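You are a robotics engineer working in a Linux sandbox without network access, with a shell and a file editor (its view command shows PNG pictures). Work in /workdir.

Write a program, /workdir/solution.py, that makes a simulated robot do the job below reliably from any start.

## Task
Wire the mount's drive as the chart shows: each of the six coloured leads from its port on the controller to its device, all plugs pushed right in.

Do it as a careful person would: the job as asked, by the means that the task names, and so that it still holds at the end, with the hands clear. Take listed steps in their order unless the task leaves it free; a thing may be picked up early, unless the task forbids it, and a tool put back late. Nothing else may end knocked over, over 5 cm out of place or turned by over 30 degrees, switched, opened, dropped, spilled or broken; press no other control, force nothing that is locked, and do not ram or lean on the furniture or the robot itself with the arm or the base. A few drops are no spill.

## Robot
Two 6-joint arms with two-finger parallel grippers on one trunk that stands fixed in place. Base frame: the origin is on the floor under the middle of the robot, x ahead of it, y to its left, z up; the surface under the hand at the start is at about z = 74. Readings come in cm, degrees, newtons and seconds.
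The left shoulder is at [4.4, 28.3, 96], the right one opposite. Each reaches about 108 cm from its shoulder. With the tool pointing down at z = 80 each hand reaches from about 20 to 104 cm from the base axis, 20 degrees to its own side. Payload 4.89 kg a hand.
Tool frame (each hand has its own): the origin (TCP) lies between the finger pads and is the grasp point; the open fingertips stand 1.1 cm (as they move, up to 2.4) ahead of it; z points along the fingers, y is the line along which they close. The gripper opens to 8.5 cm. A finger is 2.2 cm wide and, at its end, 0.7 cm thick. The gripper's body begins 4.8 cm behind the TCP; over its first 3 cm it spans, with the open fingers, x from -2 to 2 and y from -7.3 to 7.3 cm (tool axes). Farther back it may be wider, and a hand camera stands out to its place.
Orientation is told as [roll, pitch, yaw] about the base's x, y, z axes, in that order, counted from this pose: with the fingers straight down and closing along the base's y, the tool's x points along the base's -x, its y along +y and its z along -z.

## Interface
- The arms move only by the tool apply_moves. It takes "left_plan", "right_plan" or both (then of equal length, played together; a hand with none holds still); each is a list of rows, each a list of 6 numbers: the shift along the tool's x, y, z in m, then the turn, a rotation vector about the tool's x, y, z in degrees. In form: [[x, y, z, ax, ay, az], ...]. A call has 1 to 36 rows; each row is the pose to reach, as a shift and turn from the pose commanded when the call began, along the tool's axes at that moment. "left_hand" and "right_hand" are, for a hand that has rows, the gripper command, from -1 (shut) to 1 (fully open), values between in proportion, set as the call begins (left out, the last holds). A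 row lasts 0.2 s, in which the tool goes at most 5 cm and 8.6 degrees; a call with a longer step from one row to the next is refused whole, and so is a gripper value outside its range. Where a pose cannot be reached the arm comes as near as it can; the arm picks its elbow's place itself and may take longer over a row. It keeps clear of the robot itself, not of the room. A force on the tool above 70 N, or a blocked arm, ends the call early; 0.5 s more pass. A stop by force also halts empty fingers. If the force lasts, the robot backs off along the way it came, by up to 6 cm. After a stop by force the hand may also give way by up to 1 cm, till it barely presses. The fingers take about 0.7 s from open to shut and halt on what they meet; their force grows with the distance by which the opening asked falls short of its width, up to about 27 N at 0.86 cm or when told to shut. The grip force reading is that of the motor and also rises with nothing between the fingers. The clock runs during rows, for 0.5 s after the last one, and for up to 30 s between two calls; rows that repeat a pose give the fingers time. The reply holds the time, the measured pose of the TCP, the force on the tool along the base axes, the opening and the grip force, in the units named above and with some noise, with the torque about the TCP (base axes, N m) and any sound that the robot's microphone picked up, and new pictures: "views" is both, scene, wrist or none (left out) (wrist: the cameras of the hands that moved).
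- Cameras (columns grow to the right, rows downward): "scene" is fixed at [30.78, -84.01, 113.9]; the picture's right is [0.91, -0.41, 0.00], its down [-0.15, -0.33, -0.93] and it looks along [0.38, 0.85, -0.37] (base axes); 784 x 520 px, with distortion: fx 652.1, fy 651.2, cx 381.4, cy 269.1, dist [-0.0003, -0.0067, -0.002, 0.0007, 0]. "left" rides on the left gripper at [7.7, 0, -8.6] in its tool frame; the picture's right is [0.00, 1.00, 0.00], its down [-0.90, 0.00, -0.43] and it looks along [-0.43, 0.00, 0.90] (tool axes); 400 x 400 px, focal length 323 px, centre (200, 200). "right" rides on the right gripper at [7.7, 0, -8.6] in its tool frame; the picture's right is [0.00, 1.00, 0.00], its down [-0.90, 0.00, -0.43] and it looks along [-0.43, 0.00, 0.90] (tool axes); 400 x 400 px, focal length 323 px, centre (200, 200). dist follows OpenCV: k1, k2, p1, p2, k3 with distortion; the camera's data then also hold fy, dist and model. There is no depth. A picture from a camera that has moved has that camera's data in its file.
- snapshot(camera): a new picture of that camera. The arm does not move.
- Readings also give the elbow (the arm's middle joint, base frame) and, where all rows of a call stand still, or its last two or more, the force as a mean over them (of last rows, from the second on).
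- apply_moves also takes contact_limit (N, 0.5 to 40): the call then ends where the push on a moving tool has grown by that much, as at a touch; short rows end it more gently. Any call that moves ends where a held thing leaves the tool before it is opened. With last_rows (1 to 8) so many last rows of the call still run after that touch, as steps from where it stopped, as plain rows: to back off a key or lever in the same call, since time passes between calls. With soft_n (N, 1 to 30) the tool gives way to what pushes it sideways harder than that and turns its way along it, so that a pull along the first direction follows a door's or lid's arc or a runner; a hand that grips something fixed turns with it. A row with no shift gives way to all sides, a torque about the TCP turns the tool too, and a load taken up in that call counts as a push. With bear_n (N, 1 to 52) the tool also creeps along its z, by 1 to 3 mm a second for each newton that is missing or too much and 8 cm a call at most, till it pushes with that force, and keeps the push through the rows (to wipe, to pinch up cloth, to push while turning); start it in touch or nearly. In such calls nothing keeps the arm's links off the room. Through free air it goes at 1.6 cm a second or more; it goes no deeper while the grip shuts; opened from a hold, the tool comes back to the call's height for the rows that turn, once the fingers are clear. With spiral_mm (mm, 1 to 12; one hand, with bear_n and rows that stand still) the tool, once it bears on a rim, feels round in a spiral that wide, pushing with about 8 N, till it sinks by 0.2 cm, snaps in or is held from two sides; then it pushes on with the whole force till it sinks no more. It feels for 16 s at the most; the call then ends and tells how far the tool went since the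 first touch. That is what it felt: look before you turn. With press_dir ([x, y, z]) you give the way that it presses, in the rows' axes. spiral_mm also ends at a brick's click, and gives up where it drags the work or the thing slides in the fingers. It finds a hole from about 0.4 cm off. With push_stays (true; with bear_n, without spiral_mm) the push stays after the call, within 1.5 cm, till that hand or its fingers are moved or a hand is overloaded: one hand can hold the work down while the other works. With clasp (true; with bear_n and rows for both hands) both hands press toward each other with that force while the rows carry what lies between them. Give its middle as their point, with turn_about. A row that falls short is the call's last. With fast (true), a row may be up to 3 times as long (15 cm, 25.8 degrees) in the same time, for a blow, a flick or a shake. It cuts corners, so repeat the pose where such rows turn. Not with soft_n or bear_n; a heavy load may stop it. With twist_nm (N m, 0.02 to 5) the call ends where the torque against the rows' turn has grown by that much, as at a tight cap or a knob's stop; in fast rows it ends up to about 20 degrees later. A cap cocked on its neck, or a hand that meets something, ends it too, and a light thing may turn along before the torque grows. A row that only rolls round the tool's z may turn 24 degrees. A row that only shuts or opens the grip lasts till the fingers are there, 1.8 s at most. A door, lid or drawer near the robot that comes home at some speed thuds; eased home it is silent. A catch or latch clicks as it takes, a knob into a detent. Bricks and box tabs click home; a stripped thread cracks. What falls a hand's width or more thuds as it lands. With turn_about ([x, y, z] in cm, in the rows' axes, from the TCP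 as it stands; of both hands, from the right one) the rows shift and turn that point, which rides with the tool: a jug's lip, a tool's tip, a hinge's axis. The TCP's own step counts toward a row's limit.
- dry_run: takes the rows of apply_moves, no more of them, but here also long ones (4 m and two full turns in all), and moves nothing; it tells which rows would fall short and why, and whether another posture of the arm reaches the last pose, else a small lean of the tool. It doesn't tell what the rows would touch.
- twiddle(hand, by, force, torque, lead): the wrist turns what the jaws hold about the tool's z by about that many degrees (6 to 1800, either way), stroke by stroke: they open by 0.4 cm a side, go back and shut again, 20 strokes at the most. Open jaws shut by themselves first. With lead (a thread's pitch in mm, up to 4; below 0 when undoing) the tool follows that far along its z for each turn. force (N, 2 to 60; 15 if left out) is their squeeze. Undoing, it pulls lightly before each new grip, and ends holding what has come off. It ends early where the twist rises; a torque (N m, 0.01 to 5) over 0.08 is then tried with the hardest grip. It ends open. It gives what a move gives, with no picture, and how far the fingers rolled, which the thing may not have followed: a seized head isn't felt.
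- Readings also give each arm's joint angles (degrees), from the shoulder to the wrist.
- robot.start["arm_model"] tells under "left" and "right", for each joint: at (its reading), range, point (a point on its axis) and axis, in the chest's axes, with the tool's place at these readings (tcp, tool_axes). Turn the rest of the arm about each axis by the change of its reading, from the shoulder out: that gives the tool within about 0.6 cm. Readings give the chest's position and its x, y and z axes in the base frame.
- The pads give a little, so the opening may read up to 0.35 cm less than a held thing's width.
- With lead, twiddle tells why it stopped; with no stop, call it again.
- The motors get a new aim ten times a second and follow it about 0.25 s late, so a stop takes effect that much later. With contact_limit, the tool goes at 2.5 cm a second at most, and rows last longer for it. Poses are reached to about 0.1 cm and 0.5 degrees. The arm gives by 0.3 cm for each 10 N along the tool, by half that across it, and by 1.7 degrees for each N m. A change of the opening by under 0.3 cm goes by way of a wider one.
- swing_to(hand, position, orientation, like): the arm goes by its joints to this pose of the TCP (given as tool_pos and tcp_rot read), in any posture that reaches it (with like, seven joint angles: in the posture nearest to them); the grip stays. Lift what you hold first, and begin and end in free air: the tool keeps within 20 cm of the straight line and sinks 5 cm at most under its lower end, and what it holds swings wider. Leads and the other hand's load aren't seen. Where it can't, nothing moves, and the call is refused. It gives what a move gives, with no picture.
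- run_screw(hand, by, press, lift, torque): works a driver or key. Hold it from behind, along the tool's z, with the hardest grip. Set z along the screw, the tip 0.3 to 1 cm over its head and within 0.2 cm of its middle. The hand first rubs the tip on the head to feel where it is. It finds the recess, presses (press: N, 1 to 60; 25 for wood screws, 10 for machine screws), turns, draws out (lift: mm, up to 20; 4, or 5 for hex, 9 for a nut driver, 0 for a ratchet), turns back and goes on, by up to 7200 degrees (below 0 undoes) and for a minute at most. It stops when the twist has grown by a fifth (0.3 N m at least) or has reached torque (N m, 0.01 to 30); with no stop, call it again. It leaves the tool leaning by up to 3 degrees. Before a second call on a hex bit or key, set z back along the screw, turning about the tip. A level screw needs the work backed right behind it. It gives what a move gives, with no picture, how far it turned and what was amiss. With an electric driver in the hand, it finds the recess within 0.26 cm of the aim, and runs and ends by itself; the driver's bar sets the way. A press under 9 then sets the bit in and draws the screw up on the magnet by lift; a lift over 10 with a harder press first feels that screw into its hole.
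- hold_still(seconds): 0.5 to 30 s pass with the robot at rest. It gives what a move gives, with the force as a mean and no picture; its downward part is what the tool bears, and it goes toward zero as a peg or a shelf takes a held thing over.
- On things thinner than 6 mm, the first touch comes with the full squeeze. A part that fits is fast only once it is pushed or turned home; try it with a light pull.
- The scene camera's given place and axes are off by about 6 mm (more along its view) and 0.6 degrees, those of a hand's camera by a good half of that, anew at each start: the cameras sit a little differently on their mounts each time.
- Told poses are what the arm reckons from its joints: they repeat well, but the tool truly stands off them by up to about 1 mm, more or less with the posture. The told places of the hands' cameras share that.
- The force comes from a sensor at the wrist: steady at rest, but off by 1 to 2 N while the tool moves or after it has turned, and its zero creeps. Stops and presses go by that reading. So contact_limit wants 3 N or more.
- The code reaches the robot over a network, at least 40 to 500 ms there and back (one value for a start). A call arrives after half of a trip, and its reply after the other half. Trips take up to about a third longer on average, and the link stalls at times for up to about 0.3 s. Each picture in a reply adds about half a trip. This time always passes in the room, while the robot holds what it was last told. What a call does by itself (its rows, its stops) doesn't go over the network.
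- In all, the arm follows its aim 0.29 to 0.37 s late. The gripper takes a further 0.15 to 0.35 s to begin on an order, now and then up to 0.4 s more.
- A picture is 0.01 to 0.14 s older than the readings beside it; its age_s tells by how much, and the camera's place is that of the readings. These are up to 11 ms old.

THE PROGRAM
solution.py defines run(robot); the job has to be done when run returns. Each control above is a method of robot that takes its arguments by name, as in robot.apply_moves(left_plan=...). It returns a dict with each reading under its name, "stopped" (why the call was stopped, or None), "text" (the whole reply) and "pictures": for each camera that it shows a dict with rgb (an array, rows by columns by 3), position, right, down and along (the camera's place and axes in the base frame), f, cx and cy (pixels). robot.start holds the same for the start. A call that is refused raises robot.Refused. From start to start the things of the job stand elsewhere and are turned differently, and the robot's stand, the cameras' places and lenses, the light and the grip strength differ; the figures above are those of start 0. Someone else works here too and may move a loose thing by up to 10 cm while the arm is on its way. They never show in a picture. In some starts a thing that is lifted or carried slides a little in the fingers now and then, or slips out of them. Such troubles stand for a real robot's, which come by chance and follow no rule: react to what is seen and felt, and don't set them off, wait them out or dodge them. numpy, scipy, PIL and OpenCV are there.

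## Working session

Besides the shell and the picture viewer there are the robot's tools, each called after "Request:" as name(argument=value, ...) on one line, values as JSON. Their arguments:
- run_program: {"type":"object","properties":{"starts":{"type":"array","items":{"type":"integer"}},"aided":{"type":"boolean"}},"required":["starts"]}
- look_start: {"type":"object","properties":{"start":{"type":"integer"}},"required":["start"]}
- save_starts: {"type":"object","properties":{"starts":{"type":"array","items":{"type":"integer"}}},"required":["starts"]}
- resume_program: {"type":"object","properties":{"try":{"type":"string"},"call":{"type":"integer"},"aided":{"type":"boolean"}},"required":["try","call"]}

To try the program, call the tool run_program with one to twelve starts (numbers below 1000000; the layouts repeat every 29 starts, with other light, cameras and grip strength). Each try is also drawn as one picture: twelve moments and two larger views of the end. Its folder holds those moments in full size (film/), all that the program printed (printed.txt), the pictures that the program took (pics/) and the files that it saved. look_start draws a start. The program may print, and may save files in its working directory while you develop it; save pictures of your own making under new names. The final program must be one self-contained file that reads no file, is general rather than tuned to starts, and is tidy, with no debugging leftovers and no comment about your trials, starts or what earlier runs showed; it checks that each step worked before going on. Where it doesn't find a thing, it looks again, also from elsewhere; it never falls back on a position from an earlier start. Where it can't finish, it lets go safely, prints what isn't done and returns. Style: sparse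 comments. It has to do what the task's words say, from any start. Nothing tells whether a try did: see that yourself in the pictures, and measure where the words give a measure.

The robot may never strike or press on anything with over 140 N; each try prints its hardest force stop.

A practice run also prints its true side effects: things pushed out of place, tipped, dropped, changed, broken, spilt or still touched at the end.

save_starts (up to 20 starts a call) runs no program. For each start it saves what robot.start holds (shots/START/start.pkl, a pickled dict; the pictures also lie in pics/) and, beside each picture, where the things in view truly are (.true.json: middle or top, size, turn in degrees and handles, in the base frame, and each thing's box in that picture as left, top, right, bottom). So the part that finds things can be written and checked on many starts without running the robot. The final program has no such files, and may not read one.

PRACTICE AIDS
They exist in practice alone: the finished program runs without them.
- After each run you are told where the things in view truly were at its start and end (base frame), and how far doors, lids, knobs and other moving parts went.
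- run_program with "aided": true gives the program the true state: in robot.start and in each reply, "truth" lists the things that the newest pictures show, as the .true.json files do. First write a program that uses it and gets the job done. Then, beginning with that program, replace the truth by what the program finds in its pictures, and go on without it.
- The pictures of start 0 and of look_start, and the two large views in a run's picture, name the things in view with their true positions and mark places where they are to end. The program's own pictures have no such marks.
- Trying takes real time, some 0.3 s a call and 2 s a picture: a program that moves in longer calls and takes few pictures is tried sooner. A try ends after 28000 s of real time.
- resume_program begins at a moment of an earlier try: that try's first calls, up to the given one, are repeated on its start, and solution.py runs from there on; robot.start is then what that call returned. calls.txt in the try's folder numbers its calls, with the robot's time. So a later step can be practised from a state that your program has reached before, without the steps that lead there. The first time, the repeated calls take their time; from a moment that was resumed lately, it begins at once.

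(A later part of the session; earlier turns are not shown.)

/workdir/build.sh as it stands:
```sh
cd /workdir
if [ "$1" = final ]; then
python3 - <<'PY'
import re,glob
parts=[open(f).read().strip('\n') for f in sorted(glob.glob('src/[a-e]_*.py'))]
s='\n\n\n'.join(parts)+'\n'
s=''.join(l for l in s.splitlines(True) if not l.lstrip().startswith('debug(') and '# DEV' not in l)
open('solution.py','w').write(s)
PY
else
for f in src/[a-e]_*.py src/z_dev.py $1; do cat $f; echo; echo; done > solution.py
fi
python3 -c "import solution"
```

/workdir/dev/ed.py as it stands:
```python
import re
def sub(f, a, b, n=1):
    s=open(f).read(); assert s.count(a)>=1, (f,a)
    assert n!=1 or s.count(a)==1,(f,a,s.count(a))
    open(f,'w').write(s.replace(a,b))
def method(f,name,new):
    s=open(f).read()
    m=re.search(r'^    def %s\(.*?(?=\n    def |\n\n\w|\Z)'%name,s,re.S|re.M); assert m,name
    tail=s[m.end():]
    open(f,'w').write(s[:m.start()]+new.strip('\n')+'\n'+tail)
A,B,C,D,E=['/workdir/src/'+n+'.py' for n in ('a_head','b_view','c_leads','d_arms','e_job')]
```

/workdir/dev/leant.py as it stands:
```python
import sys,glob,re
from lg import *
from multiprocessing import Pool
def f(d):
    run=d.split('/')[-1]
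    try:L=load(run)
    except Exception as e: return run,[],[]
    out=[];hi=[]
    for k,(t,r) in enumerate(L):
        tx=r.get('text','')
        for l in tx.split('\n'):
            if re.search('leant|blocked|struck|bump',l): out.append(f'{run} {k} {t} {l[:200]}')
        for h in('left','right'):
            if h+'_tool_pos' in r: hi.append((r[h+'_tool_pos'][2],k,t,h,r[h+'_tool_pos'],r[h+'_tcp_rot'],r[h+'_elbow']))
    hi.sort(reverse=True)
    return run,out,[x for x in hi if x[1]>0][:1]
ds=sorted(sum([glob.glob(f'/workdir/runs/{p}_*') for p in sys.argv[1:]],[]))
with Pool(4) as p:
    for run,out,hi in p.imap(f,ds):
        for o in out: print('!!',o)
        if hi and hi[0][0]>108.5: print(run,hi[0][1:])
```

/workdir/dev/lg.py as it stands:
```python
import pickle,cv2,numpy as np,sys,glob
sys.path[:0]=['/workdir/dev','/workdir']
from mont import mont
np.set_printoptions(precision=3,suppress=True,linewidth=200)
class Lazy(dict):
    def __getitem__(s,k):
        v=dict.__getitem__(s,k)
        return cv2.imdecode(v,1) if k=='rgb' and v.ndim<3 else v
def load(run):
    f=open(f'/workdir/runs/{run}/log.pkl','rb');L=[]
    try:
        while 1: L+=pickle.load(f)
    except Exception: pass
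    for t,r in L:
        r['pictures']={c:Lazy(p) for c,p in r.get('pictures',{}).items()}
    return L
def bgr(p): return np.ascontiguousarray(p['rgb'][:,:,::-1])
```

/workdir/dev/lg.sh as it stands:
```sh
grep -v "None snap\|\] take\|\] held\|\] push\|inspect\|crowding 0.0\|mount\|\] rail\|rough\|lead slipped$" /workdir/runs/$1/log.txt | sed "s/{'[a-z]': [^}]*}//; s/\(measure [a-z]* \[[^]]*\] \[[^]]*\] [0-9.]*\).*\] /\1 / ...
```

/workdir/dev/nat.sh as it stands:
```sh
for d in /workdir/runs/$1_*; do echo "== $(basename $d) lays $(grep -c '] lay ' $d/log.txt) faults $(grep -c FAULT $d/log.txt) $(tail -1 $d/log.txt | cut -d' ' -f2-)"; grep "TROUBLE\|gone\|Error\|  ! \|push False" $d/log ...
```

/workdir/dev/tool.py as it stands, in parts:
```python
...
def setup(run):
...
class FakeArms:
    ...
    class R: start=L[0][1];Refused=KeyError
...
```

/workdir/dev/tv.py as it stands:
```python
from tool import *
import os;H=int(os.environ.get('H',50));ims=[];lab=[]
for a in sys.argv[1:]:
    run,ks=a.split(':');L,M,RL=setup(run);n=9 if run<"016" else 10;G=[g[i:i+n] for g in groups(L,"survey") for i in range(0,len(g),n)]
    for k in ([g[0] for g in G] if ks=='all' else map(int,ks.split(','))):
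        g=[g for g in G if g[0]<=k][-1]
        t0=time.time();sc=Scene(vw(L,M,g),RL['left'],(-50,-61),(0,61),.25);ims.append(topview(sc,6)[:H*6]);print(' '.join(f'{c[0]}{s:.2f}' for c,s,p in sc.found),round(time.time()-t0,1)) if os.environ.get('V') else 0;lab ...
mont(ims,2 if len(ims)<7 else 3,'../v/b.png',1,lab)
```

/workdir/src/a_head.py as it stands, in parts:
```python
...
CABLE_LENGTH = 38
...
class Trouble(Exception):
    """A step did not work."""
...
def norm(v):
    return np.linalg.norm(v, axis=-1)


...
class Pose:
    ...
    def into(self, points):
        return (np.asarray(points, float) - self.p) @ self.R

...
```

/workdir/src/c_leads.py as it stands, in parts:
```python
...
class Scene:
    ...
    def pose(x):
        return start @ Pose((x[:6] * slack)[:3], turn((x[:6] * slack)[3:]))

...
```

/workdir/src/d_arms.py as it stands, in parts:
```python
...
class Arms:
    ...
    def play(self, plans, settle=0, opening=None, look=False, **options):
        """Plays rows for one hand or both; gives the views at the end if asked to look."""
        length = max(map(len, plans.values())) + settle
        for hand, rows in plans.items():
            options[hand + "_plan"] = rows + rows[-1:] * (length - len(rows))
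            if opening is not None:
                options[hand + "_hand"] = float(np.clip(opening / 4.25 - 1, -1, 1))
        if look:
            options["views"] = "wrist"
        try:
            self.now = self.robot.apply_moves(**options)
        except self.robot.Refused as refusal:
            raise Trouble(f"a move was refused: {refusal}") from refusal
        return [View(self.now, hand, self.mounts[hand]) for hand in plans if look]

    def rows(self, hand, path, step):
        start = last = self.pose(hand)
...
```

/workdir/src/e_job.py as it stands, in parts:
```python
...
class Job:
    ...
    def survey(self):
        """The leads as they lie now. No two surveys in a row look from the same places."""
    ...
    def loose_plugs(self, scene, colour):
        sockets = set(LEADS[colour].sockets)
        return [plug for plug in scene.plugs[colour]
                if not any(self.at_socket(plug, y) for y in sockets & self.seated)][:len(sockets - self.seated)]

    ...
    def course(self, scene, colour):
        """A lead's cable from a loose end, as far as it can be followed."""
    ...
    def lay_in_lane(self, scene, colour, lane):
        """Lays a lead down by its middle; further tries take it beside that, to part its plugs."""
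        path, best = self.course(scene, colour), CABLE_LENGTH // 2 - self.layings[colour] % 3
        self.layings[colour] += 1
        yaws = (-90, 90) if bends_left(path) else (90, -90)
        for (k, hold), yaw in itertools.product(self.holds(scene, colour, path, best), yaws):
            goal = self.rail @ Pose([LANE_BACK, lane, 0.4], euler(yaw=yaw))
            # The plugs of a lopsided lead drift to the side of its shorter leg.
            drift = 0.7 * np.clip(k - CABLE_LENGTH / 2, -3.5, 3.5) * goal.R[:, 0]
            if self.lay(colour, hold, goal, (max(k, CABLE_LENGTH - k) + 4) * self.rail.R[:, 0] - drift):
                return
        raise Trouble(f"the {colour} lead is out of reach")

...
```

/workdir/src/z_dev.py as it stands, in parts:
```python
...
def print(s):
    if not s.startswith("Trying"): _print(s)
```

```bash
cd /workdir/dev && grep "\] plan\|\] lay\|TROUBLE\|thud" ../runs/017_start164/log.txt | head -24 | sed "s/'//g; s/: /:/g" | cut -c1-170; python3 tv.py 017_start164:20,40,60,80,100,120,140,160,265
```

```text
[28] plan 39.394 red>21 green>7 white>-21 purple>-35 blue>-7 yellow>35 {r:45, y:45, b:45, g:45, w:45, p:45} {bp:2.5, pb:4.8}
[28] lay red left [[-34.5, 9.5, 0.2], [-42.0, 21.0, 0.4]] -88 -90 23.000
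[47] plan 35.782 green>7 white>-35 purple>-21 yellow>35 blue>-7 {r:0.0, y:45, b:45, g:45, w:45, p:45} {bp:2.2, pb:5.1}
[47] lay green right [[-24.3, 6.8, 0.3], [-42.0, 7.0, 0.4]] 98 90 23.000
[66] plan 30.655 white>-21 purple>-35 blue>-7 yellow>35 {r:0.0, y:45, b:45, g:2.6, w:45, p:45} {bp:2.2, pb:5.4}
[66] lay white right [[-32.8, -35.6, 0.3], [-42.0, -21.0, 0.4]] -74 -90 23.000
[85] plan 27.149 purple>-35 blue>-7 yellow>35 {r:0.0, y:45, b:45, g:2.6, w:0.4, p:45} {bp:3.2, pb:4.8}
[85] lay purple right [[-19.4, -7.0, 0.4], [-42.0, -35.0, 0.4]] -22 90 28
[91]    ! lay/ease None thud []
[105] plan 20.211 blue>-7 yellow>35 {r:0.0, y:45, b:45, g:2.6, w:0.4, p:2.4} {}
[105] lay blue right [[-29.1, -8.5, 0.1], [-42.0, -7.0, 0.4]] -64 -90 23.000
[124] plan 36.797 yellow>35 blue>-7 {r:0.0, y:45, b:45, g:2.6, w:0.4, p:2.5} {}
[124] lay yellow left [[-24.1, 40.8, 0.2], [-42.0, 35.0, 0.4]] 78 90 23.000
[143] plan 27.629 blue>-7 {r:0.0, y:4.1, b:45, g:2.6, w:0.4, p:2.4} {}
[143] lay blue right [[-42.5, -7.5, 0.2], [-42.0, -7.0, 0.4]] 92 90 24.010
[162] plan 39.243 blue>-7 {r:0.0, y:4.2, b:45, g:2.6, w:0.4, p:2.4} {}
[162] lay blue right [[-42.3, -6.0, 0.2], [-42.0, -7.0, 0.4]] 70 90 25.039
[181] plan 54.451 blue>-7 {r:0.0, y:4.1, b:45, g:2.6, w:0.4, p:2.5} {}
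[181] lay blue right [[-42.0, -8.3, 0.3], [-42.0, -7.0, 0.4]] 112 90 23.000
[200] plan 54.583 {r:0.0, y:4.1, b:45, g:2.6, w:0.4, p:2.4} {}
[267] plan 51.996 {r:0.0, y:4.1, b:45, w:0.4, p:2.5} {}
[272] plan 55.040 blue>7 {r:0.0, y:4.1, b:1045, w:0.4, p:2.5} {}
[272] lay blue right [[-39.0, -5.9, 0.3], [-42.0, 7.0, 0.4]] 84 90 24.010
[281] TROUBLE the blue plug did not lie free
```

View /workdir/v/b.png

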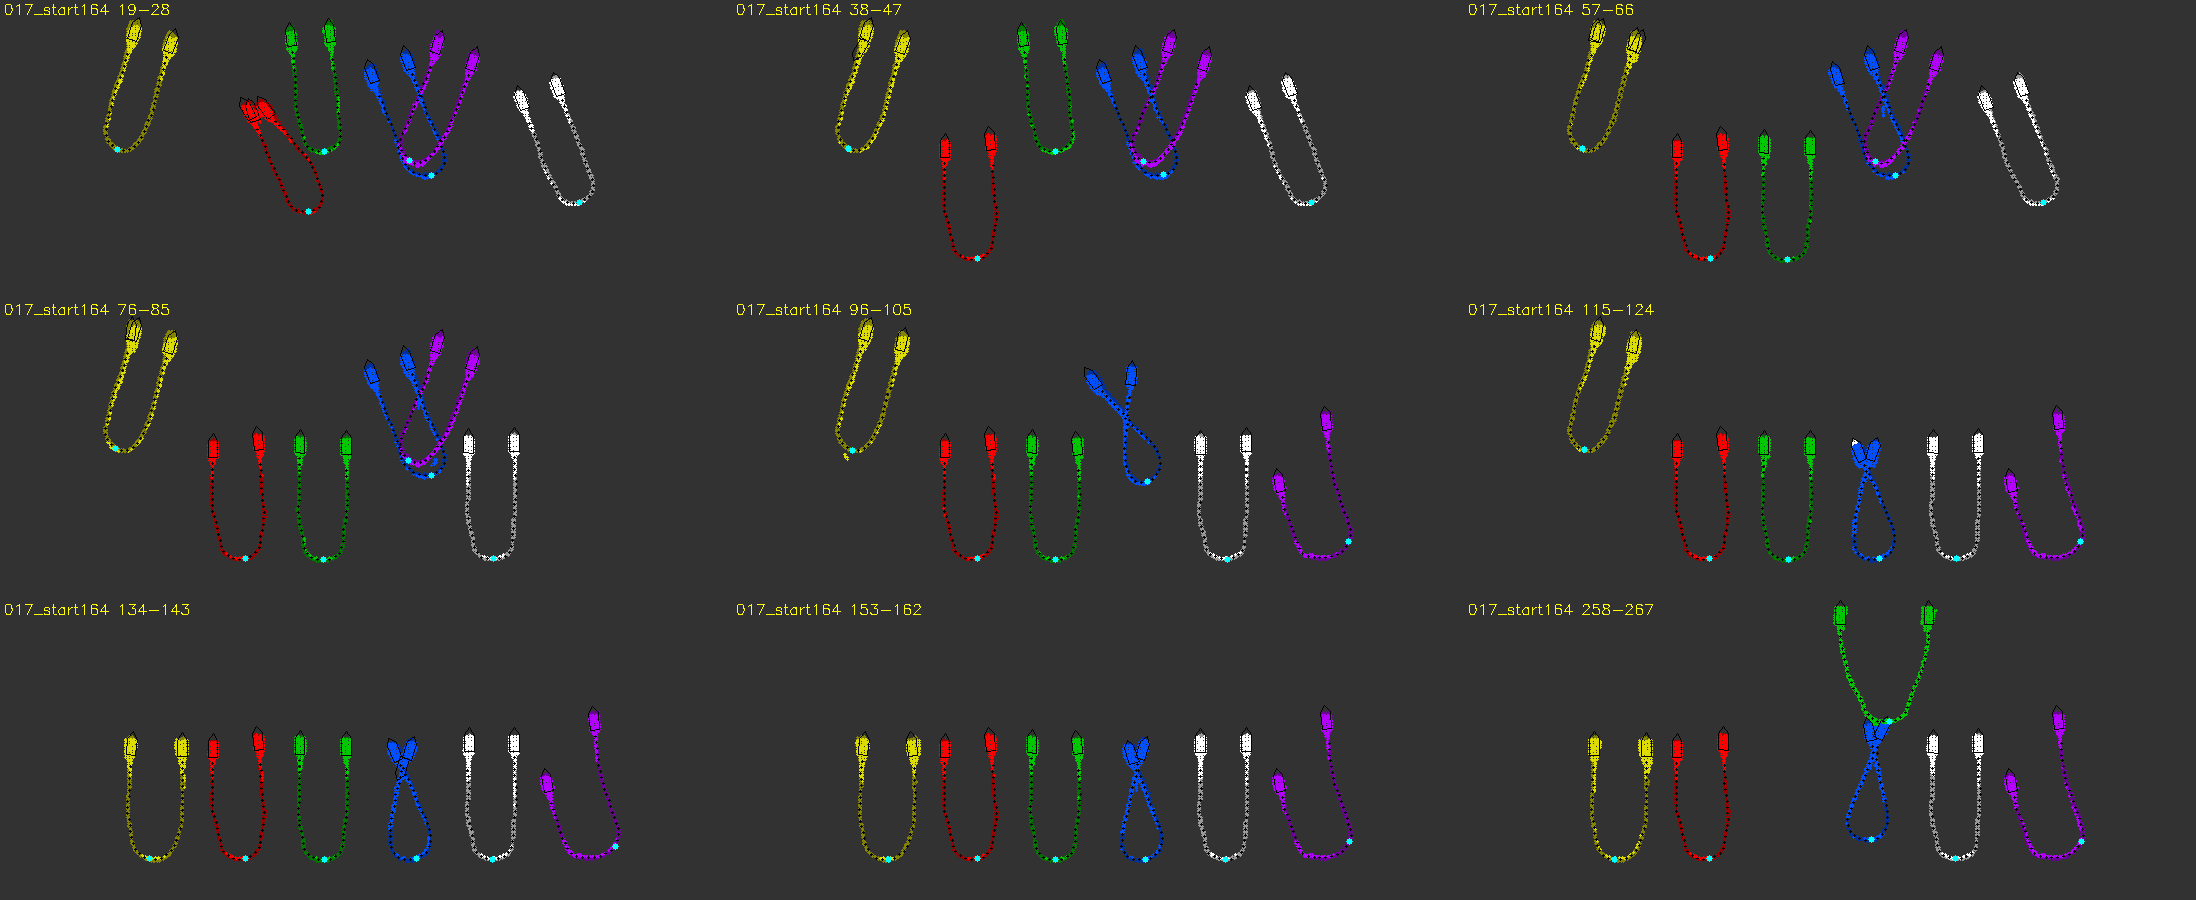

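```bash
cd /workdir && cat > dev/unhook.py <<'E'
OFF=4
def _run(robot):
    j=Job(robot)
    j.arms.mounts,j.rails=[{h:Pose(*v) for h,v in d.items()} for d in CAL]
    j.rail=j.rails['left']
    sc=j.survey()
    old=j.holds
    j.holds=lambda s,c,p,b: old(s,c,p,19-OFF)
    j.lay_in_lane(sc,'blue',-7)
    sc=j.survey()
    print(str([j.rail.into(p.pose.p) for p in sc.plugs['blue']]))
E
cd dev; python3 -c "
from tool import *
L,M,RL=setup('017_start164')
open('unhook.py','a').write('CAL='+repr([{h:(v.p.tolist(),v.R.tolist()) for h,v in d.items()} for d in (M,RL)])+'\n')"; cd ..; sh build.sh dev/unhook.py
```

```text
(no output)
```

Request:
resume_program(try="017_start164", call=114)

```text
start 164: the program ran to its end; ended at 535 s after 29 calls; force stops 0; side effects: none; picture: runs/018_start164/film.png
truly, at the start (base frame, cm): red lead middle [62.3, 1.4, 74.3]; red plug middle [71.8, 8.4, 74.7], turned -65.0 degrees; red plug middle [72.2, 5.8, 74.7], turned -48.0 degrees; yellow lead middle [73.1, 28.0, 74.3]; yellow plug middle [85.0, 27.7, 74.7], turned -107.0 degrees; yellow plug middle [83.1, 21.6, 74.7], turned -107.0 degrees; blue lead middle [68.4, -19.1, 74.3]; blue plug middle [77.9, -12.0, 74.7], turned -69.0 degrees; blue plug middle [80.2, -18.0, 74.7], turned -70.0 degrees; green lead middle [73.0, -3.0, 74.3]; green plug middle [84.0, 1.5, 74.7], turned -84.0 degrees; green plug middle [84.9, -4.9, 74.7], turned -83.0 degrees; white lead middle [64.1, -44.0, 74.3]; white plug middle [73.5, -37.0, 74.7], turned -69.0 degrees; white plug middle [75.8, -42.9, 74.7], turned -69.0 degrees; purple lead middle [70.9, -21.8, 74.4]
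truly, at the end (base frame, cm): red lead middle [54.8, 10.1, 74.3]; red plug middle [65.5, 14.5, 74.7], turned -92.0 degrees; red plug middle [66.6, 6.8, 74.7], turned -87.0 degrees; yellow lead middle [73.1, 28.0, 74.3]; yellow plug middle [85.0, 27.7, 74.7], turned -107.0 degrees; yellow plug middle [83.1, 21.6, 74.7], turned -107.0 degrees; blue lead middle [54.8, -18.8, 74.5]; blue plug middle [68.4, -21.8, 74.7], turned 90.0 degrees; blue plug middle [63.2, -11.4, 74.7], turned 101.0 degrees; green lead middle [54.8, -3.8, 74.3]; green plug middle [66.4, -0.1, 74.7], turned -91.0 degrees; green plug middle [66.1, -7.7, 74.7], turned -88.0 degrees; white lead middle [54.9, -32.1, 74.3]; white plug middle [66.1, -28.2, 74.7], turned -90.0 degrees; white plug middle [66.3, -35.8, 74.7], turned -89.0 degrees; purple lead middle [54.8, -48.5, 74.4]
[array([-26.25,  -0.25,   0.95]), array([-21.05, -10.75,   0.95])]
```

Request:
resume_program(try="017_start164", call=152)

```text
start 164: the program ran to its end; ended at 686 s after 29 calls; force stops 0; side effects: none; picture: runs/019_start164/film.png
truly, at the start (base frame, cm): red lead middle [62.3, 1.4, 74.3]; red plug middle [71.8, 8.4, 74.7], turned -65.0 degrees; red plug middle [72.2, 5.8, 74.7], turned -48.0 degrees; yellow lead middle [73.1, 28.0, 74.3]; yellow plug middle [85.0, 27.7, 74.7], turned -107.0 degrees; yellow plug middle [83.1, 21.6, 74.7], turned -107.0 degrees; blue lead middle [68.4, -19.1, 74.3]; blue plug middle [77.9, -12.0, 74.7], turned -69.0 degrees; blue plug middle [80.2, -18.0, 74.7], turned -70.0 degrees; green lead middle [73.0, -3.0, 74.3]; green plug middle [84.0, 1.5, 74.7], turned -84.0 degrees; green plug middle [84.9, -4.9, 74.7], turned -83.0 degrees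; white lead middle [64.1, -44.0, 74.3]; white plug middle [73.5, -37.0, 74.7], turned -69.0 degrees; white plug middle [75.8, -42.9, 74.7], turned -69.0 degrees; purple lead middle [70.9, -21.8, 74.4]
truly, at the end (base frame, cm): red lead middle [54.8, 10.1, 74.3]; red plug middle [65.5, 14.5, 74.7], turned -92.0 degrees; red plug middle [66.6, 6.8, 74.7], turned -87.0 degrees; yellow lead middle [54.6, 24.1, 74.3]; yellow plug middle [66.1, 28.3, 74.7], turned -92.0 degrees; yellow plug middle [65.9, 19.7, 74.7], turned -88.0 degrees; blue lead middle [54.9, -19.1, 74.5]; blue plug middle [68.5, -21.8, 74.7], turned 90.0 degrees; blue plug middle [63.3, -11.8, 74.7], turned 99.0 degrees; green lead middle [54.8, -3.8, 74.3]; green plug middle [66.4, -0.1, 74.7], turned -91.0 degrees; green plug middle [66.1, -7.7, 74.7], turned -88.0 degrees; white lead middle [54.9, -32.1, 74.3]; white plug middle [66.1, -28.2, 74.7], turned -90.0 degrees; white plug middle [66.3, -35.8, 74.7], turned -89.0 degrees; purple lead middle [54.8, -48.5, 74.4]
[array([-26.45,  -0.75,   0.95]), array([-20.85, -10.75,   0.95])]
```

Request:
resume_program(try="017_start164", call=190)

```text
start 164: the program ran to its end; ended at 849 s after 29 calls; force stops 0; side effects: none; picture: runs/020_start164/film.png
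truly, at the start (base frame, cm): red lead middle [62.3, 1.4, 74.3]; red plug middle [71.8, 8.4, 74.7], turned -65.0 degrees; red plug middle [72.2, 5.8, 74.7], turned -48.0 degrees; yellow lead middle [73.1, 28.0, 74.3]; yellow plug middle [85.0, 27.7, 74.7], turned -107.0 degrees; yellow plug middle [83.1, 21.6, 74.7], turned -107.0 degrees; blue lead middle [68.4, -19.1, 74.3]; blue plug middle [77.9, -12.0, 74.7], turned -69.0 degrees; blue plug middle [80.2, -18.0, 74.7], turned -70.0 degrees; green lead middle [73.0, -3.0, 74.3]; green plug middle [84.0, 1.5, 74.7], turned -84.0 degrees; green plug middle [84.9, -4.9, 74.7], turned -83.0 degrees; white lead middle [64.1, -44.0, 74.3]; white plug middle [73.5, -37.0, 74.7], turned -69.0 degrees; white plug middle [75.8, -42.9, 74.7], turned -69.0 degrees; purple lead middle [70.9, -21.8, 74.4]
truly, at the end (base frame, cm): red lead middle [54.8, 10.1, 74.3]; red plug middle [65.5, 14.5, 74.7], turned -92.0 degrees; red plug middle [66.6, 6.8, 74.7], turned -87.0 degrees; yellow lead middle [54.6, 24.1, 74.3]; yellow plug middle [66.1, 28.3, 74.7], turned -92.0 degrees; yellow plug middle [65.9, 19.7, 74.7], turned -88.0 degrees; blue lead middle [54.7, -16.7, 74.5]; blue plug middle [62.7, -24.2, 74.7], turned 80.0 degrees; blue plug middle [68.6, -13.9, 74.7], turned 90.0 degrees; green lead middle [54.8, -3.8, 74.3]; green plug middle [66.4, -0.1, 74.7], turned -91.0 degrees; green plug middle [66.1, -7.7, 74.7], turned -88.0 degrees; white lead middle [54.9, -32.1, 74.3]; white plug middle [66.1, -28.2, 74.7], turned -90.0 degrees; white plug middle [66.3, -35.8, 74.7], turned -89.0 degrees; purple lead middle [54.8, -48.5, 74.4]
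[array([-27.  , -13.25,   0.95]), array([-21.  ,  -2.8 ,   0.95])]
```

```bash
cd /workdir/dev && python3 - <<'E'
from ed import *
sub(E,'''        """Lays a lead down by its middle; further tries take it beside that, to part its plugs."""
        path, best = self.course(scene, colour), CABLE_LENGTH // 2 - self.layings[colour] % 3
''','''        """Lays a lead down by its middle, or by a point beside that if its plugs cling together."""
        path, plugs = self.course(scene, colour), self.loose_plugs(scene, colour)
        clinging = self.layings[colour] > 0 and norm(plugs[0].pose.p - plugs[-1].pose.p) < 4
        best = CABLE_LENGTH // 2 - 4 * clinging
''')
sub(D,'''            raise Trouble(f"a move was refused: {refusal}") from refusal
''','''            raise Trouble(f"a move was refused: {refusal}") from refusal
        if "thud" in str(self.now.get("heard")):
            print("Something landed with a thud.")
''')
E
cd ..; sh build.sh
```

```text
(no output)
```

Request:
run_program(starts=[175,177,180,181,182,185,187,188,189,190])

```text
start 175: the program ran to its end; ended at 1839 s after 540 calls; force stops 0; side effects: none; picture: runs/021_start175/film.png
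truly, at the start (base frame, cm): red lead middle [60.9, 11.0, 74.3]; red plug middle [72.5, 16.3, 74.7], turned -72.0 degrees; red plug middle [71.6, 9.0, 74.7], turned -78.0 degrees; yellow lead middle [54.6, 28.5, 74.3]; yellow plug middle [66.1, 25.3, 74.7], turned -121.0 degrees; yellow plug middle [62.8, 19.8, 74.7], turned -121.0 degrees; blue lead middle [57.2, -11.5, 74.3]; blue plug middle [69.0, -10.6, 74.7], turned -101.0 degrees; blue plug middle [67.7, -16.9, 74.7], turned -101.0 degrees; green lead middle [60.0, -0.8, 74.3]; green plug middle [69.7, 3.4, 74.7], turned -87.0 degrees; green plug middle [72.8, -0.8, 74.7], turned -82.0 degrees; white lead middle [54.5, -41.9, 74.3]; white plug middle [62.7, -33.5, 74.7], turned -60.0 degrees; white plug middle [65.9, -39.1, 74.7], turned -60.0 degrees; purple lead middle [59.8, -24.3, 74.3]
truly, at the end (base frame, cm): red lead middle [68.5, 14.5, 75.6]; red plug middle [78.0, 26.5, 77.3], turned -90.0 degrees; red plug middle [78.1, 2.5, 77.4], turned -90.0 degrees; yellow lead middle [67.7, 8.5, 75.8]; yellow plug middle [78.3, 18.0, 77.4], turned -90.0 degrees; yellow plug middle [78.3, -0.9, 77.4], turned -90.0 degrees; blue lead middle [67.3, 3.2, 75.6]; blue plug middle [78.3, 10.5, 77.4], turned -90.0 degrees; blue plug middle [78.2, -4.3, 77.4], turned -90.0 degrees; green lead middle [67.4, -15.1, 75.5]; green plug middle [78.3, -7.7, 77.4], turned -90.0 degrees; green plug middle [78.3, -22.5, 77.4], turned -90.0 degrees; white lead middle [67.7, -20.5, 75.8]; white plug middle [78.1, -11.1, 77.4], turned -90.0 degrees; white plug middle [78.1, -30.0, 77.4], turned -90.0 degrees; purple lead middle [68.5, -26.5, 75.7]
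12 of 12 plugs are right in.

start 177: the program ran to its end; ended at 2264 s after 757 calls; force stops 0; side effects: none; picture: runs/021_start177/film.png
truly, at the start (base frame, cm): red lead middle [63.2, 3.8, 74.4]; red plug middle [74.8, 6.8, 74.7], turned -92.0 degrees; red plug middle [74.1, -1.3, 74.7], turned -100.0 degrees; yellow lead middle [68.0, 31.1, 74.3]; yellow plug middle [79.4, 27.6, 74.7], turned -123.0 degrees; yellow plug middle [76.0, 22.2, 74.7], turned -123.0 degrees; blue lead middle [73.1, -14.7, 74.3]; blue plug middle [83.1, -8.2, 74.7], turned -73.0 degrees; blue plug middle [85.0, -14.4, 74.7], turned -73.0 degrees; green lead middle [71.3, -1.9, 74.3]; green plug middle [81.3, 3.9, 74.7], turned -83.0 degrees; green plug middle [83.7, -2.4, 74.7], turned -76.0 degrees; white lead middle [73.0, -32.8, 74.3]; white plug middle [84.6, -34.1, 74.7], turned -112.0 degrees; white plug middle [82.2, -40.0, 74.7], turned -112.0 degrees; purple lead middle [64.5, -26.4, 74.4]
truly, at the end (base frame, cm): red lead middle [78.6, 14.4, 75.8]; red plug middle [88.1, 2.5, 77.4], turned -90.0 degrees; yellow lead middle [77.8, 8.4, 75.6]; yellow plug middle [88.2, -0.9, 77.4], turned -90.0 degrees; blue lead middle [77.3, 3.1, 75.6]; blue plug middle [88.2, 10.5, 77.4], turned -90.0 degrees; blue plug middle [88.2, -4.3, 77.4], turned -90.0 degrees; green lead middle [77.3, -15.1, 75.5]; green plug middle [88.3, -7.7, 77.4], turned -90.0 degrees; green plug middle [88.3, -22.5, 77.4], turned -90.0 degrees; white lead middle [77.7, -20.5, 75.7]; white plug middle [88.0, -11.1, 77.4], turned -90.0 degrees; white plug middle [88.1, -30.0, 77.4], turned -90.0 degrees; purple lead middle [78.5, -26.4, 75.9]; purple plug middle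 [88.3, -14.5, 77.4], turned -90.0 degrees; purple plug middle [88.3, -38.5, 77.4], turned -90.0 degrees
12 of 12 plugs are right in.

start 180: the program ran to its end; ended at 1542 s after 544 calls; force stops 0; side effects: none; picture: runs/021_start180/film.png
truly, at the start (base frame, cm): red lead middle [55.6, 9.0, 74.3]; red plug middle [66.8, 12.4, 74.7], turned -89.0 degrees; red plug middle [66.9, 6.0, 74.7], turned -89.0 degrees; yellow lead middle [61.9, 16.4, 74.3]; yellow plug middle [71.3, 22.5, 74.7], turned -63.0 degrees; yellow plug middle [74.2, 16.8, 74.7], turned -62.0 degrees; blue lead middle [59.2, -18.7, 74.3]; blue plug middle [70.6, -15.4, 74.7], turned -90.0 degrees; blue plug middle [70.6, -21.8, 74.7], turned -90.0 degrees; green lead middle [62.1, -8.2, 74.3]; green plug middle [72.3, -2.1, 74.7], turned -74.0 degrees; green plug middle [74.0, -8.2, 74.7], turned -74.0 degrees; white lead middle [58.4, -39.3, 74.3]; white plug middle [70.0, -37.5, 74.7], turned -97.0 degrees; white plug middle [69.2, -43.9, 74.7], turned -97.0 degrees; purple lead middle [57.4, -26.8, 74.3]
truly, at the end (base frame, cm): red lead middle [68.5, 9.5, 75.6]; red plug middle [78.1, 21.5, 77.4], turned -90.0 degrees; red plug middle [78.0, -2.5, 77.3], turned -91.0 degrees; yellow lead middle [67.8, 4.3, 75.8]; yellow plug middle [78.2, 13.0, 77.4], turned -90.0 degrees; yellow plug middle [78.2, -5.9, 77.4], turned -90.0 degrees; blue lead middle [67.3, -1.8, 75.6]; blue plug middle [78.3, 5.5, 77.4], turned -90.0 degrees; blue plug middle [78.2, -9.3, 77.4], turned -89.0 degrees; green lead middle [67.3, -20.1, 75.5]; green plug middle [78.3, -12.7, 77.4], turned -90.0 degrees; green plug middle [78.3, -27.5, 77.4], turned -90.0 degrees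; white lead middle [67.7, -25.4, 75.8]; white plug middle [78.1, -16.1, 77.4], turned -90.0 degrees; white plug middle [78.1, -35.0, 77.4], turned -90.0 degrees; purple lead middle [68.6, -31.5, 75.8]
12 of 12 plugs are right in.

start 181: the program ran to its end; ended at 1869 s after 542 calls; force stops 0; side effects: none; picture: runs/021_start181/film.png
truly, at the start (base frame, cm): red lead middle [63.2, 8.2, 74.3]; red plug middle [74.7, 10.6, 74.7], turned -94.0 degrees; red plug middle [74.2, 4.2, 74.7], turned -94.0 degrees; yellow lead middle [55.5, 17.5, 74.3]; yellow plug middle [65.9, 23.2, 74.7], turned -77.0 degrees; yellow plug middle [67.4, 17.0, 74.7], turned -77.0 degrees; blue lead middle [68.1, -19.9, 74.3]; blue plug middle [77.8, -13.1, 74.7], turned -70.0 degrees; blue plug middle [80.0, -19.1, 74.7], turned -70.0 degrees; green lead middle [65.5, -10.1, 74.3]; green plug middle [73.6, -1.2, 74.7], turned -58.0 degrees; green plug middle [77.0, -6.7, 74.7], turned -58.0 degrees; white lead middle [54.3, -41.2, 74.3]; white plug middle [64.9, -36.2, 74.7], turned -80.0 degrees; white plug middle [66.0, -42.5, 74.7], turned -80.0 degrees; purple lead middle [66.0, -31.2, 74.3]
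truly, at the end (base frame, cm): red lead middle [73.6, 9.5, 75.7]; red plug middle [83.1, 21.5, 77.4], turned -90.0 degrees; red plug middle [83.1, -2.5, 77.4], turned -90.0 degrees; yellow lead middle [72.7, 3.5, 75.7]; yellow plug middle [83.2, -5.8, 77.3], turned -90.0 degrees; blue lead middle [72.3, -1.8, 75.6]; blue plug middle [83.2, 5.5, 77.4], turned -90.0 degrees; blue plug middle [83.3, -9.2, 77.4], turned -90.0 degrees; green lead middle [72.4, -20.1, 75.5]; green plug middle [83.3, -12.7, 77.4], turned -90.0 degrees; green plug middle [83.3, -27.5, 77.4], turned -90.0 degrees; white lead middle [72.7, -25.4, 75.8]; white plug middle [83.1, -16.0, 77.4], turned -90.0 degrees; white plug middle [83.1, -35.0, 77.4], turned -90.0 degrees; purple lead middle [73.6, -31.2, 75.8]; purple plug middle [83.3, -19.5, 77.4], turned -90.0 degrees
12 of 12 plugs are right in.

start 182: the program ran to its end; ended at 1572 s after 515 calls; force stops 0; side effects: none; picture: runs/021_start182/film.png
truly, at the start (base frame, cm): red lead middle [60.9, 4.4, 74.4]; red plug middle [71.7, 8.9, 74.7], turned -83.0 degrees; red plug middle [72.5, 2.6, 74.7], turned -83.0 degrees; yellow lead middle [64.3, 15.5, 74.3]; yellow plug middle [72.2, 24.4, 74.7], turned -57.0 degrees; yellow plug middle [75.7, 19.0, 74.7], turned -57.0 degrees; blue lead middle [63.2, -18.9, 74.3]; blue plug middle [73.5, -13.0, 74.7], turned -76.0 degrees; blue plug middle [75.0, -19.2, 74.7], turned -76.0 degrees; green lead middle [68.4, 1.4, 74.3]; green plug middle [79.7, 5.2, 74.7], turned -87.0 degrees; green plug middle [80.1, -1.2, 74.7], turned -87.0 degrees; white lead middle [65.5, -39.2, 74.3]; white plug middle [77.2, -39.1, 74.7], turned -105.0 degrees; white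 plug middle [75.6, -45.3, 74.7], turned -105.0 degrees; purple lead middle [62.1, -28.2, 74.3]
truly, at the end (base frame, cm): red lead middle [73.5, 9.5, 75.8]; red plug middle [83.1, 21.5, 77.4], turned -90.0 degrees; red plug middle [83.0, -2.5, 77.3], turned -90.0 degrees; yellow lead middle [72.7, 3.6, 75.7]; yellow plug middle [83.2, 13.0, 77.4], turned -90.0 degrees; yellow plug middle [83.3, -5.8, 77.4], turned -90.0 degrees; blue lead middle [72.3, -1.9, 75.6]; blue plug middle [83.2, 5.5, 77.4], turned -90.0 degrees; blue plug middle [83.3, -9.2, 77.4], turned -90.0 degrees; green lead middle [72.3, -20.1, 75.6]; green plug middle [83.3, -12.7, 77.4], turned -89.0 degrees; green plug middle [83.3, -27.5, 77.4], turned -90.0 degrees; white lead middle [72.7, -25.4, 75.8]; white plug middle [83.1, -16.1, 77.4], turned -90.0 degrees; white plug middle [83.1, -35.0, 77.4], turned -90.0 degrees; purple lead middle [73.5, -31.5, 75.9]
12 of 12 plugs are right in.

start 185: the program ran to its end; ended at 1803 s after 540 calls; force stops 0; side effects: none; picture: runs/021_start185/film.png
truly, at the start (base frame, cm): red lead middle [57.8, 3.0, 74.4]; red plug middle [69.4, 1.7, 74.7], turned -109.0 degrees; red plug middle [67.2, -4.0, 74.7], turned -113.0 degrees; yellow lead middle [56.0, 12.6, 74.3]; yellow plug middle [67.5, 14.8, 74.7], turned -92.0 degrees; yellow plug middle [67.3, 8.4, 74.7], turned -98.0 degrees; blue lead middle [61.0, -14.2, 74.3]; blue plug middle [72.8, -12.4, 74.7], turned -97.0 degrees; blue plug middle [72.0, -18.8, 74.7], turned -97.0 degrees; green lead middle [64.8, 2.1, 74.3]; green plug middle [76.5, 1.0, 74.7], turned -112.0 degrees; green plug middle [74.6, -5.1, 74.7], turned -110.0 degrees; white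 lead middle [64.4, -42.4, 74.3]; white plug middle [75.5, -38.5, 74.7], turned -87.0 degrees; white plug middle [75.9, -44.9, 74.7], turned -87.0 degrees; purple lead middle [58.3, -29.5, 74.3]
truly, at the end (base frame, cm): red lead middle [73.5, 9.4, 75.8]; red plug middle [83.1, 21.5, 77.3], turned -90.0 degrees; red plug middle [83.1, -2.5, 77.4], turned -90.0 degrees; yellow lead middle [72.7, 3.5, 75.7]; yellow plug middle [83.3, 13.0, 77.4], turned -90.0 degrees; yellow plug middle [83.3, -5.9, 77.4], turned -90.0 degrees; blue lead middle [72.3, -1.8, 75.6]; blue plug middle [83.2, 5.5, 77.4], turned -90.0 degrees; blue plug middle [83.2, -9.3, 77.4], turned -90.0 degrees; green lead middle [72.4, -20.1, 75.5]; green plug middle [83.3, -12.7, 77.4], turned -91.0 degrees; green plug middle [83.3, -27.5, 77.4], turned -90.0 degrees; white lead middle [72.7, -25.5, 75.8]; white plug middle [83.1, -16.1, 77.4], turned -90.0 degrees; white plug middle [83.1, -35.0, 77.4], turned -90.0 degrees; purple lead middle [73.5, -31.5, 75.7]
12 of 12 plugs are right in.

start 187: the program ran to its end; ended at 1817 s after 540 calls; force stops 0; side effects: none; picture: runs/021_start187/film.png
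truly, at the start (base frame, cm): red lead middle [64.8, 8.2, 74.3]; red plug middle [76.3, 10.4, 74.7], turned -95.0 degrees; red plug middle [75.8, 4.0, 74.7], turned -95.0 degrees; yellow lead middle [61.9, 17.4, 74.3]; yellow plug middle [70.7, 25.4, 74.7], turned -63.0 degrees; yellow plug middle [73.6, 19.7, 74.7], turned -63.0 degrees; blue lead middle [65.3, -16.7, 74.4]; blue plug middle [76.9, -13.8, 74.7], turned -92.0 degrees; blue plug middle [76.6, -20.2, 74.7], turned -92.0 degrees; green lead middle [61.5, -3.3, 74.3]; green plug middle [73.4, -2.1, 74.7], turned -100.0 degrees; green plug middle [72.3, -8.4, 74.7], turned -100.0 degrees; white lead middle [57.6, -33.8, 74.3]; white plug middle [68.5, -29.7, 74.7], turned -85.0 degrees; white plug middle [69.1, -36.1, 74.7], turned -85.0 degrees; purple lead middle [55.4, -19.6, 74.3]
truly, at the end (base frame, cm): red lead middle [73.5, 9.4, 76.0]; red plug middle [83.1, 21.5, 77.4], turned -90.0 degrees; red plug middle [83.1, -2.5, 77.4], turned -90.0 degrees; yellow lead middle [72.7, 3.6, 75.7]; yellow plug middle [83.2, -5.9, 77.4], turned -90.0 degrees; blue lead middle [72.3, -1.8, 75.7]; blue plug middle [83.3, 5.5, 77.4], turned -90.0 degrees; blue plug middle [83.2, -9.3, 77.4], turned -90.0 degrees; green lead middle [72.3, -20.0, 75.6]; green plug middle [83.3, -12.7, 77.4], turned -90.0 degrees; green plug middle [83.3, -27.5, 77.4], turned -90.0 degrees; white lead middle [72.7, -25.4, 75.8]; white plug middle [83.0, -16.1, 77.4], turned -90.0 degrees; white plug middle [83.1, -35.0, 77.4], turned -90.0 degrees; purple lead middle [73.6, -31.6, 75.6]; purple plug middle [83.3, -19.5, 77.4], turned -89.0 degrees
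12 of 12 plugs are right in.

start 188: the program ran to its end; ended at 1710 s after 577 calls; force stops 0; side effects: none; picture: runs/021_start188/film.png
truly, at the start (base frame, cm): red lead middle [68.2, 14.0, 74.3]; red plug middle [79.7, 16.3, 74.7], turned -94.0 degrees; red plug middle [79.2, 9.9, 74.7], turned -94.0 degrees; yellow lead middle [61.2, 23.0, 74.3]; yellow plug middle [70.4, 30.5, 74.7], turned -66.0 degrees; yellow plug middle [73.0, 24.7, 74.7], turned -66.0 degrees; blue lead middle [63.2, -19.1, 74.4]; blue plug middle [70.1, -9.4, 74.7], turned -51.0 degrees; blue plug middle [74.1, -14.4, 74.7], turned -52.0 degrees; green lead middle [65.8, -2.7, 74.3]; green plug middle [76.1, 3.4, 74.7], turned -75.0 degrees; green plug middle [77.8, -2.8, 74.7], turned -75.0 degrees; white lead middle [62.1, -39.4, 74.3]; white plug middle [73.2, -35.6, 74.7], turned -87.0 degrees; white plug middle [73.6, -42.0, 74.7], turned -87.0 degrees; purple lead middle [60.9, -22.7, 74.4]
truly, at the end (base frame, cm): red lead middle [73.6, 14.5, 75.7]; red plug middle [83.1, 26.5, 77.4], turned -90.0 degrees; red plug middle [83.1, 2.5, 77.4], turned -90.0 degrees; yellow lead middle [72.7, 8.5, 75.8]; yellow plug middle [83.3, 18.0, 77.4], turned -90.0 degrees; yellow plug middle [83.3, -0.9, 77.4], turned -90.0 degrees; blue lead middle [72.3, 3.1, 75.5]; blue plug middle [83.3, 10.5, 77.4], turned -90.0 degrees; blue plug middle [83.2, -4.3, 77.4], turned -90.0 degrees; green lead middle [72.3, -15.3, 75.7]; green plug middle [83.3, -7.7, 77.4], turned -89.0 degrees; green plug middle [83.3, -22.5, 77.4], turned -90.0 degrees; white lead middle [72.7, -20.6, 75.6]; white plug middle [83.0, -11.1, 77.4], turned -90.0 degrees; white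 plug middle [83.1, -30.0, 77.4], turned -90.0 degrees; purple lead middle [73.6, -26.3, 76.0]
12 of 12 plugs are right in.

start 189: the program ran to its end; ended at 1475 s after 523 calls; force stops 0; side effects: none; picture: runs/021_start189/film.png
truly, at the start (base frame, cm): red lead middle [57.5, 13.2, 74.3]; red plug middle [68.7, 16.6, 74.7], turned -89.0 degrees; red plug middle [68.8, 10.2, 74.7], turned -89.0 degrees; yellow lead middle [61.9, 27.8, 74.3]; yellow plug middle [73.8, 28.6, 74.7], turned -102.0 degrees; yellow plug middle [72.5, 22.3, 74.7], turned -102.0 degrees; blue lead middle [62.4, -14.0, 74.3]; blue plug middle [71.7, -9.6, 74.7], turned -60.0 degrees; blue plug middle [74.8, -15.2, 74.7], turned -60.0 degrees; green lead middle [58.2, -3.4, 74.3]; green plug middle [69.0, 1.7, 74.7], turned -80.0 degrees; green plug middle [70.1, -4.6, 74.7], turned -80.0 degrees; white lead middle [61.2, -38.7, 74.3]; white plug middle [72.9, -38.2, 74.7], turned -103.0 degrees; white plug middle [71.4, -44.4, 74.7], turned -103.0 degrees; purple lead middle [51.2, -18.0, 74.3]
truly, at the end (base frame, cm): red lead middle [68.5, 14.5, 75.9]; red plug middle [78.1, 26.5, 77.4], turned -90.0 degrees; red plug middle [78.1, 2.5, 77.4], turned -90.0 degrees; yellow lead middle [67.7, 8.5, 75.9]; yellow plug middle [78.2, -0.9, 77.4], turned -90.0 degrees; blue lead middle [67.9, 5.4, 75.6]; blue plug middle [78.3, 10.5, 77.4], turned -90.0 degrees; blue plug middle [78.3, -4.3, 77.4], turned -90.0 degrees; green lead middle [67.3, -15.1, 75.6]; green plug middle [78.3, -7.7, 77.4], turned -91.0 degrees; green plug middle [78.3, -22.5, 77.4], turned -90.0 degrees; white lead middle [67.6, -20.5, 75.6]; white plug middle [78.0,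 -11.1, 77.3], turned -89.0 degrees; white plug middle [78.0, -30.0, 77.3], turned -90.0 degrees; purple lead middle [68.5, -26.5, 75.7]; purple plug middle [78.3, -14.5, 77.4], turned -89.0 degrees
12 of 12 plugs are right in.

start 190: the program ran to its end; ended at 1585 s after 533 calls; force stops 0; side effects: none; picture: runs/021_start190/film.png
truly, at the start (base frame, cm): red lead middle [62.6, 13.6, 74.3]; red plug middle [73.4, 18.1, 74.7], turned -83.0 degrees; red plug middle [74.2, 11.8, 74.7], turned -83.0 degrees; yellow lead middle [65.8, 27.5, 74.3]; yellow plug middle [77.5, 29.6, 74.7], turned -95.0 degrees; yellow plug middle [76.9, 23.2, 74.7], turned -95.0 degrees; blue lead middle [66.5, -12.5, 74.3]; blue plug middle [78.0, -9.3, 74.7], turned -90.0 degrees; blue plug middle [78.0, -15.7, 74.7], turned -90.0 degrees; green lead middle [63.5, -0.4, 74.3]; green plug middle [74.9, 3.3, 74.7], turned -87.0 degrees; green plug middle [75.2, -3.0, 74.7], turned -87.0 degrees; white lead middle [57.6, -35.3, 74.3]; white plug middle [69.0, -32.6, 74.7], turned -93.0 degrees; white plug middle [68.7, -39.0, 74.7], turned -93.0 degrees; purple lead middle [62.7, -25.9, 74.3]
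truly, at the end (base frame, cm): red lead middle [73.6, 14.5, 75.8]; red plug middle [83.1, 26.5, 77.4], turned -90.0 degrees; red plug middle [83.1, 2.5, 77.4], turned -90.0 degrees; yellow lead middle [72.7, 8.5, 75.8]; yellow plug middle [83.2, 18.0, 77.4], turned -90.0 degrees; yellow plug middle [83.2, -0.9, 77.4], turned -90.0 degrees; blue lead middle [72.3, 3.2, 75.5]; blue plug middle [83.2, 10.5, 77.4], turned -90.0 degrees; blue plug middle [83.2, -4.3, 77.4], turned -90.0 degrees; green lead middle [72.3, -15.1, 75.5]; green plug middle [83.3, -7.6, 77.4], turned -91.0 degrees; green plug middle [83.3, -22.5, 77.4], turned -90.0 degrees; white lead middle [72.7, -20.4, 75.8]; white plug middle [83.1, -11.0, 77.4], turned -90.0 degrees; white plug middle [83.1, -30.0, 77.4], turned -90.0 degrees; purple lead middle [73.6, -26.5, 75.7]
12 of 12 plugs are right in.
```

```bash
cd /workdir/dev; sh nat.sh 021 110; python3 leant.py 021; sh lg.sh 021_start177 | grep -v "seated\|measure" | sed "s/'//g; s/: /:/g" | head -70
```

```text
== 021_start175 lays 7 faults 0 real 2599.235 cpu 51.479 MB 309
[254] green free 
== 021_start177 lays 13 faults 0 real 3695.975 cpu 70.359 MB 318
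[252] green free [309] push False -0.125 [10.33 0.77 1.09] [318] push False -0.083 [13.66 1.71 -0.99] [329] push False -0.956 [24.7 2.8 -2.65] [333] yellow plug is not right in [348] ! connect/look_closely None None ['right hand out of reach, approached as far as the arm can: row 5 (row [357] yellow free [372] ! connect/look_closely None None ['right hand out of reach, approached as far as the arm can: row 5 (row [381] yellow free [396] ! connect/look_closely None None ['right hand out of reach, approached as far as the arm can: row 5 (row [405] yellow free [420] ! connect/look_closely None None ['right hand out of reach, approached as far as the arm can: row 5 (row [429] yellow free [444] ! connect/look_closely None None ['right hand out of reach, approached as far as the arm can: row 5 (row [516] ! plug_in/push  4 (right hand): the held thing left the tool  [516] push False -0.824 [ 8.92 1.52 -0.99] [517] ! plug_in/push  4 (right hand): the held thing left the tool  [519] white plug is not right in [543] white free 
== 021_start180 lays 7 faults 0 real 2373.113 cpu 50.511 MB 310
[256] green free 
== 021_start181 lays 7 faults 0 real 2768.686 cpu 50.986 MB 306
[251] green free 
== 021_start182 lays 6 faults 0 real 2376.985 cpu 48.440 MB 315

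== 021_start185 lays 7 faults 0 real 2719.760 cpu 50.677 MB 320
[250] green free 
== 021_start187 lays 7 faults 0 real 2651.552 cpu 50.004 MB 320

== 021_start188 lays 9 faults 0 real 2738.096 cpu 55.293 MB 314

== 021_start189 lays 6 faults 0 real 2278.052 cpu 47.866 MB 310

== 021_start190 lays 7 faults 0 real 2499.296 cpu 50.346 MB 308
[251] green free 
[28] plan 40.031 purple>-35 white>-21 yellow>21 red>35 green>7 blue>-7 {rg:1.8, pw:4.2}
[28] lay purple right [[-32.5, -22.0, 0.1], [-42.0, -35.0, 0.4]] -92 -90 23.000
[47] plan 30.197 white>-21 yellow>21 red>35 green>7 blue>-7 {rg:1.7}
[47] lay white right [[-23.7, -23.7, 0.4], [-42.0, -21.0, 0.4]] 66 90 23.000
[66] plan 26.129 yellow>21 red>35 green>7 blue>-7 {rg:1.8}
[66] lay yellow left [[-27.7, 41.6, 0.2], [-42.0, 21.0, 0.4]] 50 90 23.000
[85] plan 22.172 red>35 green>7 blue>-7 {rg:1.8}
[85] lay red left [[-33.9, 11.2, 0.2], [-42.0, 35.0, 0.4]] -108 -90 23.000
[104] plan 18.384 green>7 blue>-7 {}
[104] lay green left [[-25.6, 2.0, 0.3], [-42.0, 7.0, 0.4]] -72 -90 23.000
[123] plan 14.445 blue>-7 {}
[123] lay blue right [[-23.6, -10.4, 0.2], [-42.0, -7.0, 0.4]] 90 90 23.000
[142] plan 10.318 {}
[206] plan 7.868 {}
[243] crowding 1.096
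[243] lay green right [[-20.5, 2.5, 0.3], [-24.0, -8.5, 0.4]] 88 75 9.000
[252] TROUBLE the green plug did not lie free
[294] plan 5.391 {}
[333] TROUBLE the yellow plug is not right in
[348] ! connect/look_closely None None [right hand out of reach, approached as far as the arm can:row 5 (row 5:joint 3 at its e
[348] crowding inf
[348] lay yellow left [[-22.5, 20.6, 0.4], [-24.0, 17.1, 0.4]] 84 50 7.000
[357] TROUBLE the yellow plug did not lie free
[372] ! connect/look_closely None None [right hand out of reach, approached as far as the arm can:row 5 (row 5:joint 3 at its e
[372] crowding inf
[372] lay yellow left [[-22.7, 15.3, 0.2], [-24.0, 17.1, 0.4]] 76 75 8.000
[381] TROUBLE the yellow plug did not lie free
[396] ! connect/look_closely None None [right hand out of reach, approached as far as the arm can:row 5 (row 5:joint 3 at its e
[396] crowding inf
[396] lay yellow left [[-23.3, 15.9, 0.3], [-24.0, 19.1, 0.4]] -98 -80 9.000
[405] TROUBLE the yellow plug did not lie free
[420] ! connect/look_closely None None [right hand out of reach, approached as far as the arm can:row 5 (row 5:joint 3 at its e
[420] crowding inf
[420] lay yellow left [[-24.1, 21.3, 1.1], [-24.0, 19.1, 0.4]] -84 -105 7.000
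[429] TROUBLE the yellow plug did not lie free
[444] ! connect/look_closely None None [right hand out of reach, approached as far as the arm can:row 5 (row 5:joint 3 at its e
[476] crowding 0.112
[502] plan 4.927 {}
[516] ! plug_in/push stopped in row 4 (right hand):the held thing left the tool None []
[517] ! plug_in/push stopped in row 4 (right hand):the held thing left the tool None []
[519] TROUBLE the white plug is not right in
[534] crowding inf
[534] lay white right [[-22.0, -18.9, 0.2], [-24.0, -19.1, 0.4]] -84 -75 8.000
[543] TROUBLE the white plug did not lie free
[553] plan 18.844 white>-21 {}
[553] lay white right [[-24.9, -5.9, 0.4], [-42.0, -21.0, 0.4]] 34 90 23.000
[572] plan 4.923 {}
[632] plan 4.482 {}
[696] plan 2.388 {}
[757] real 3695.975 cpu 70.359 MB 318
```

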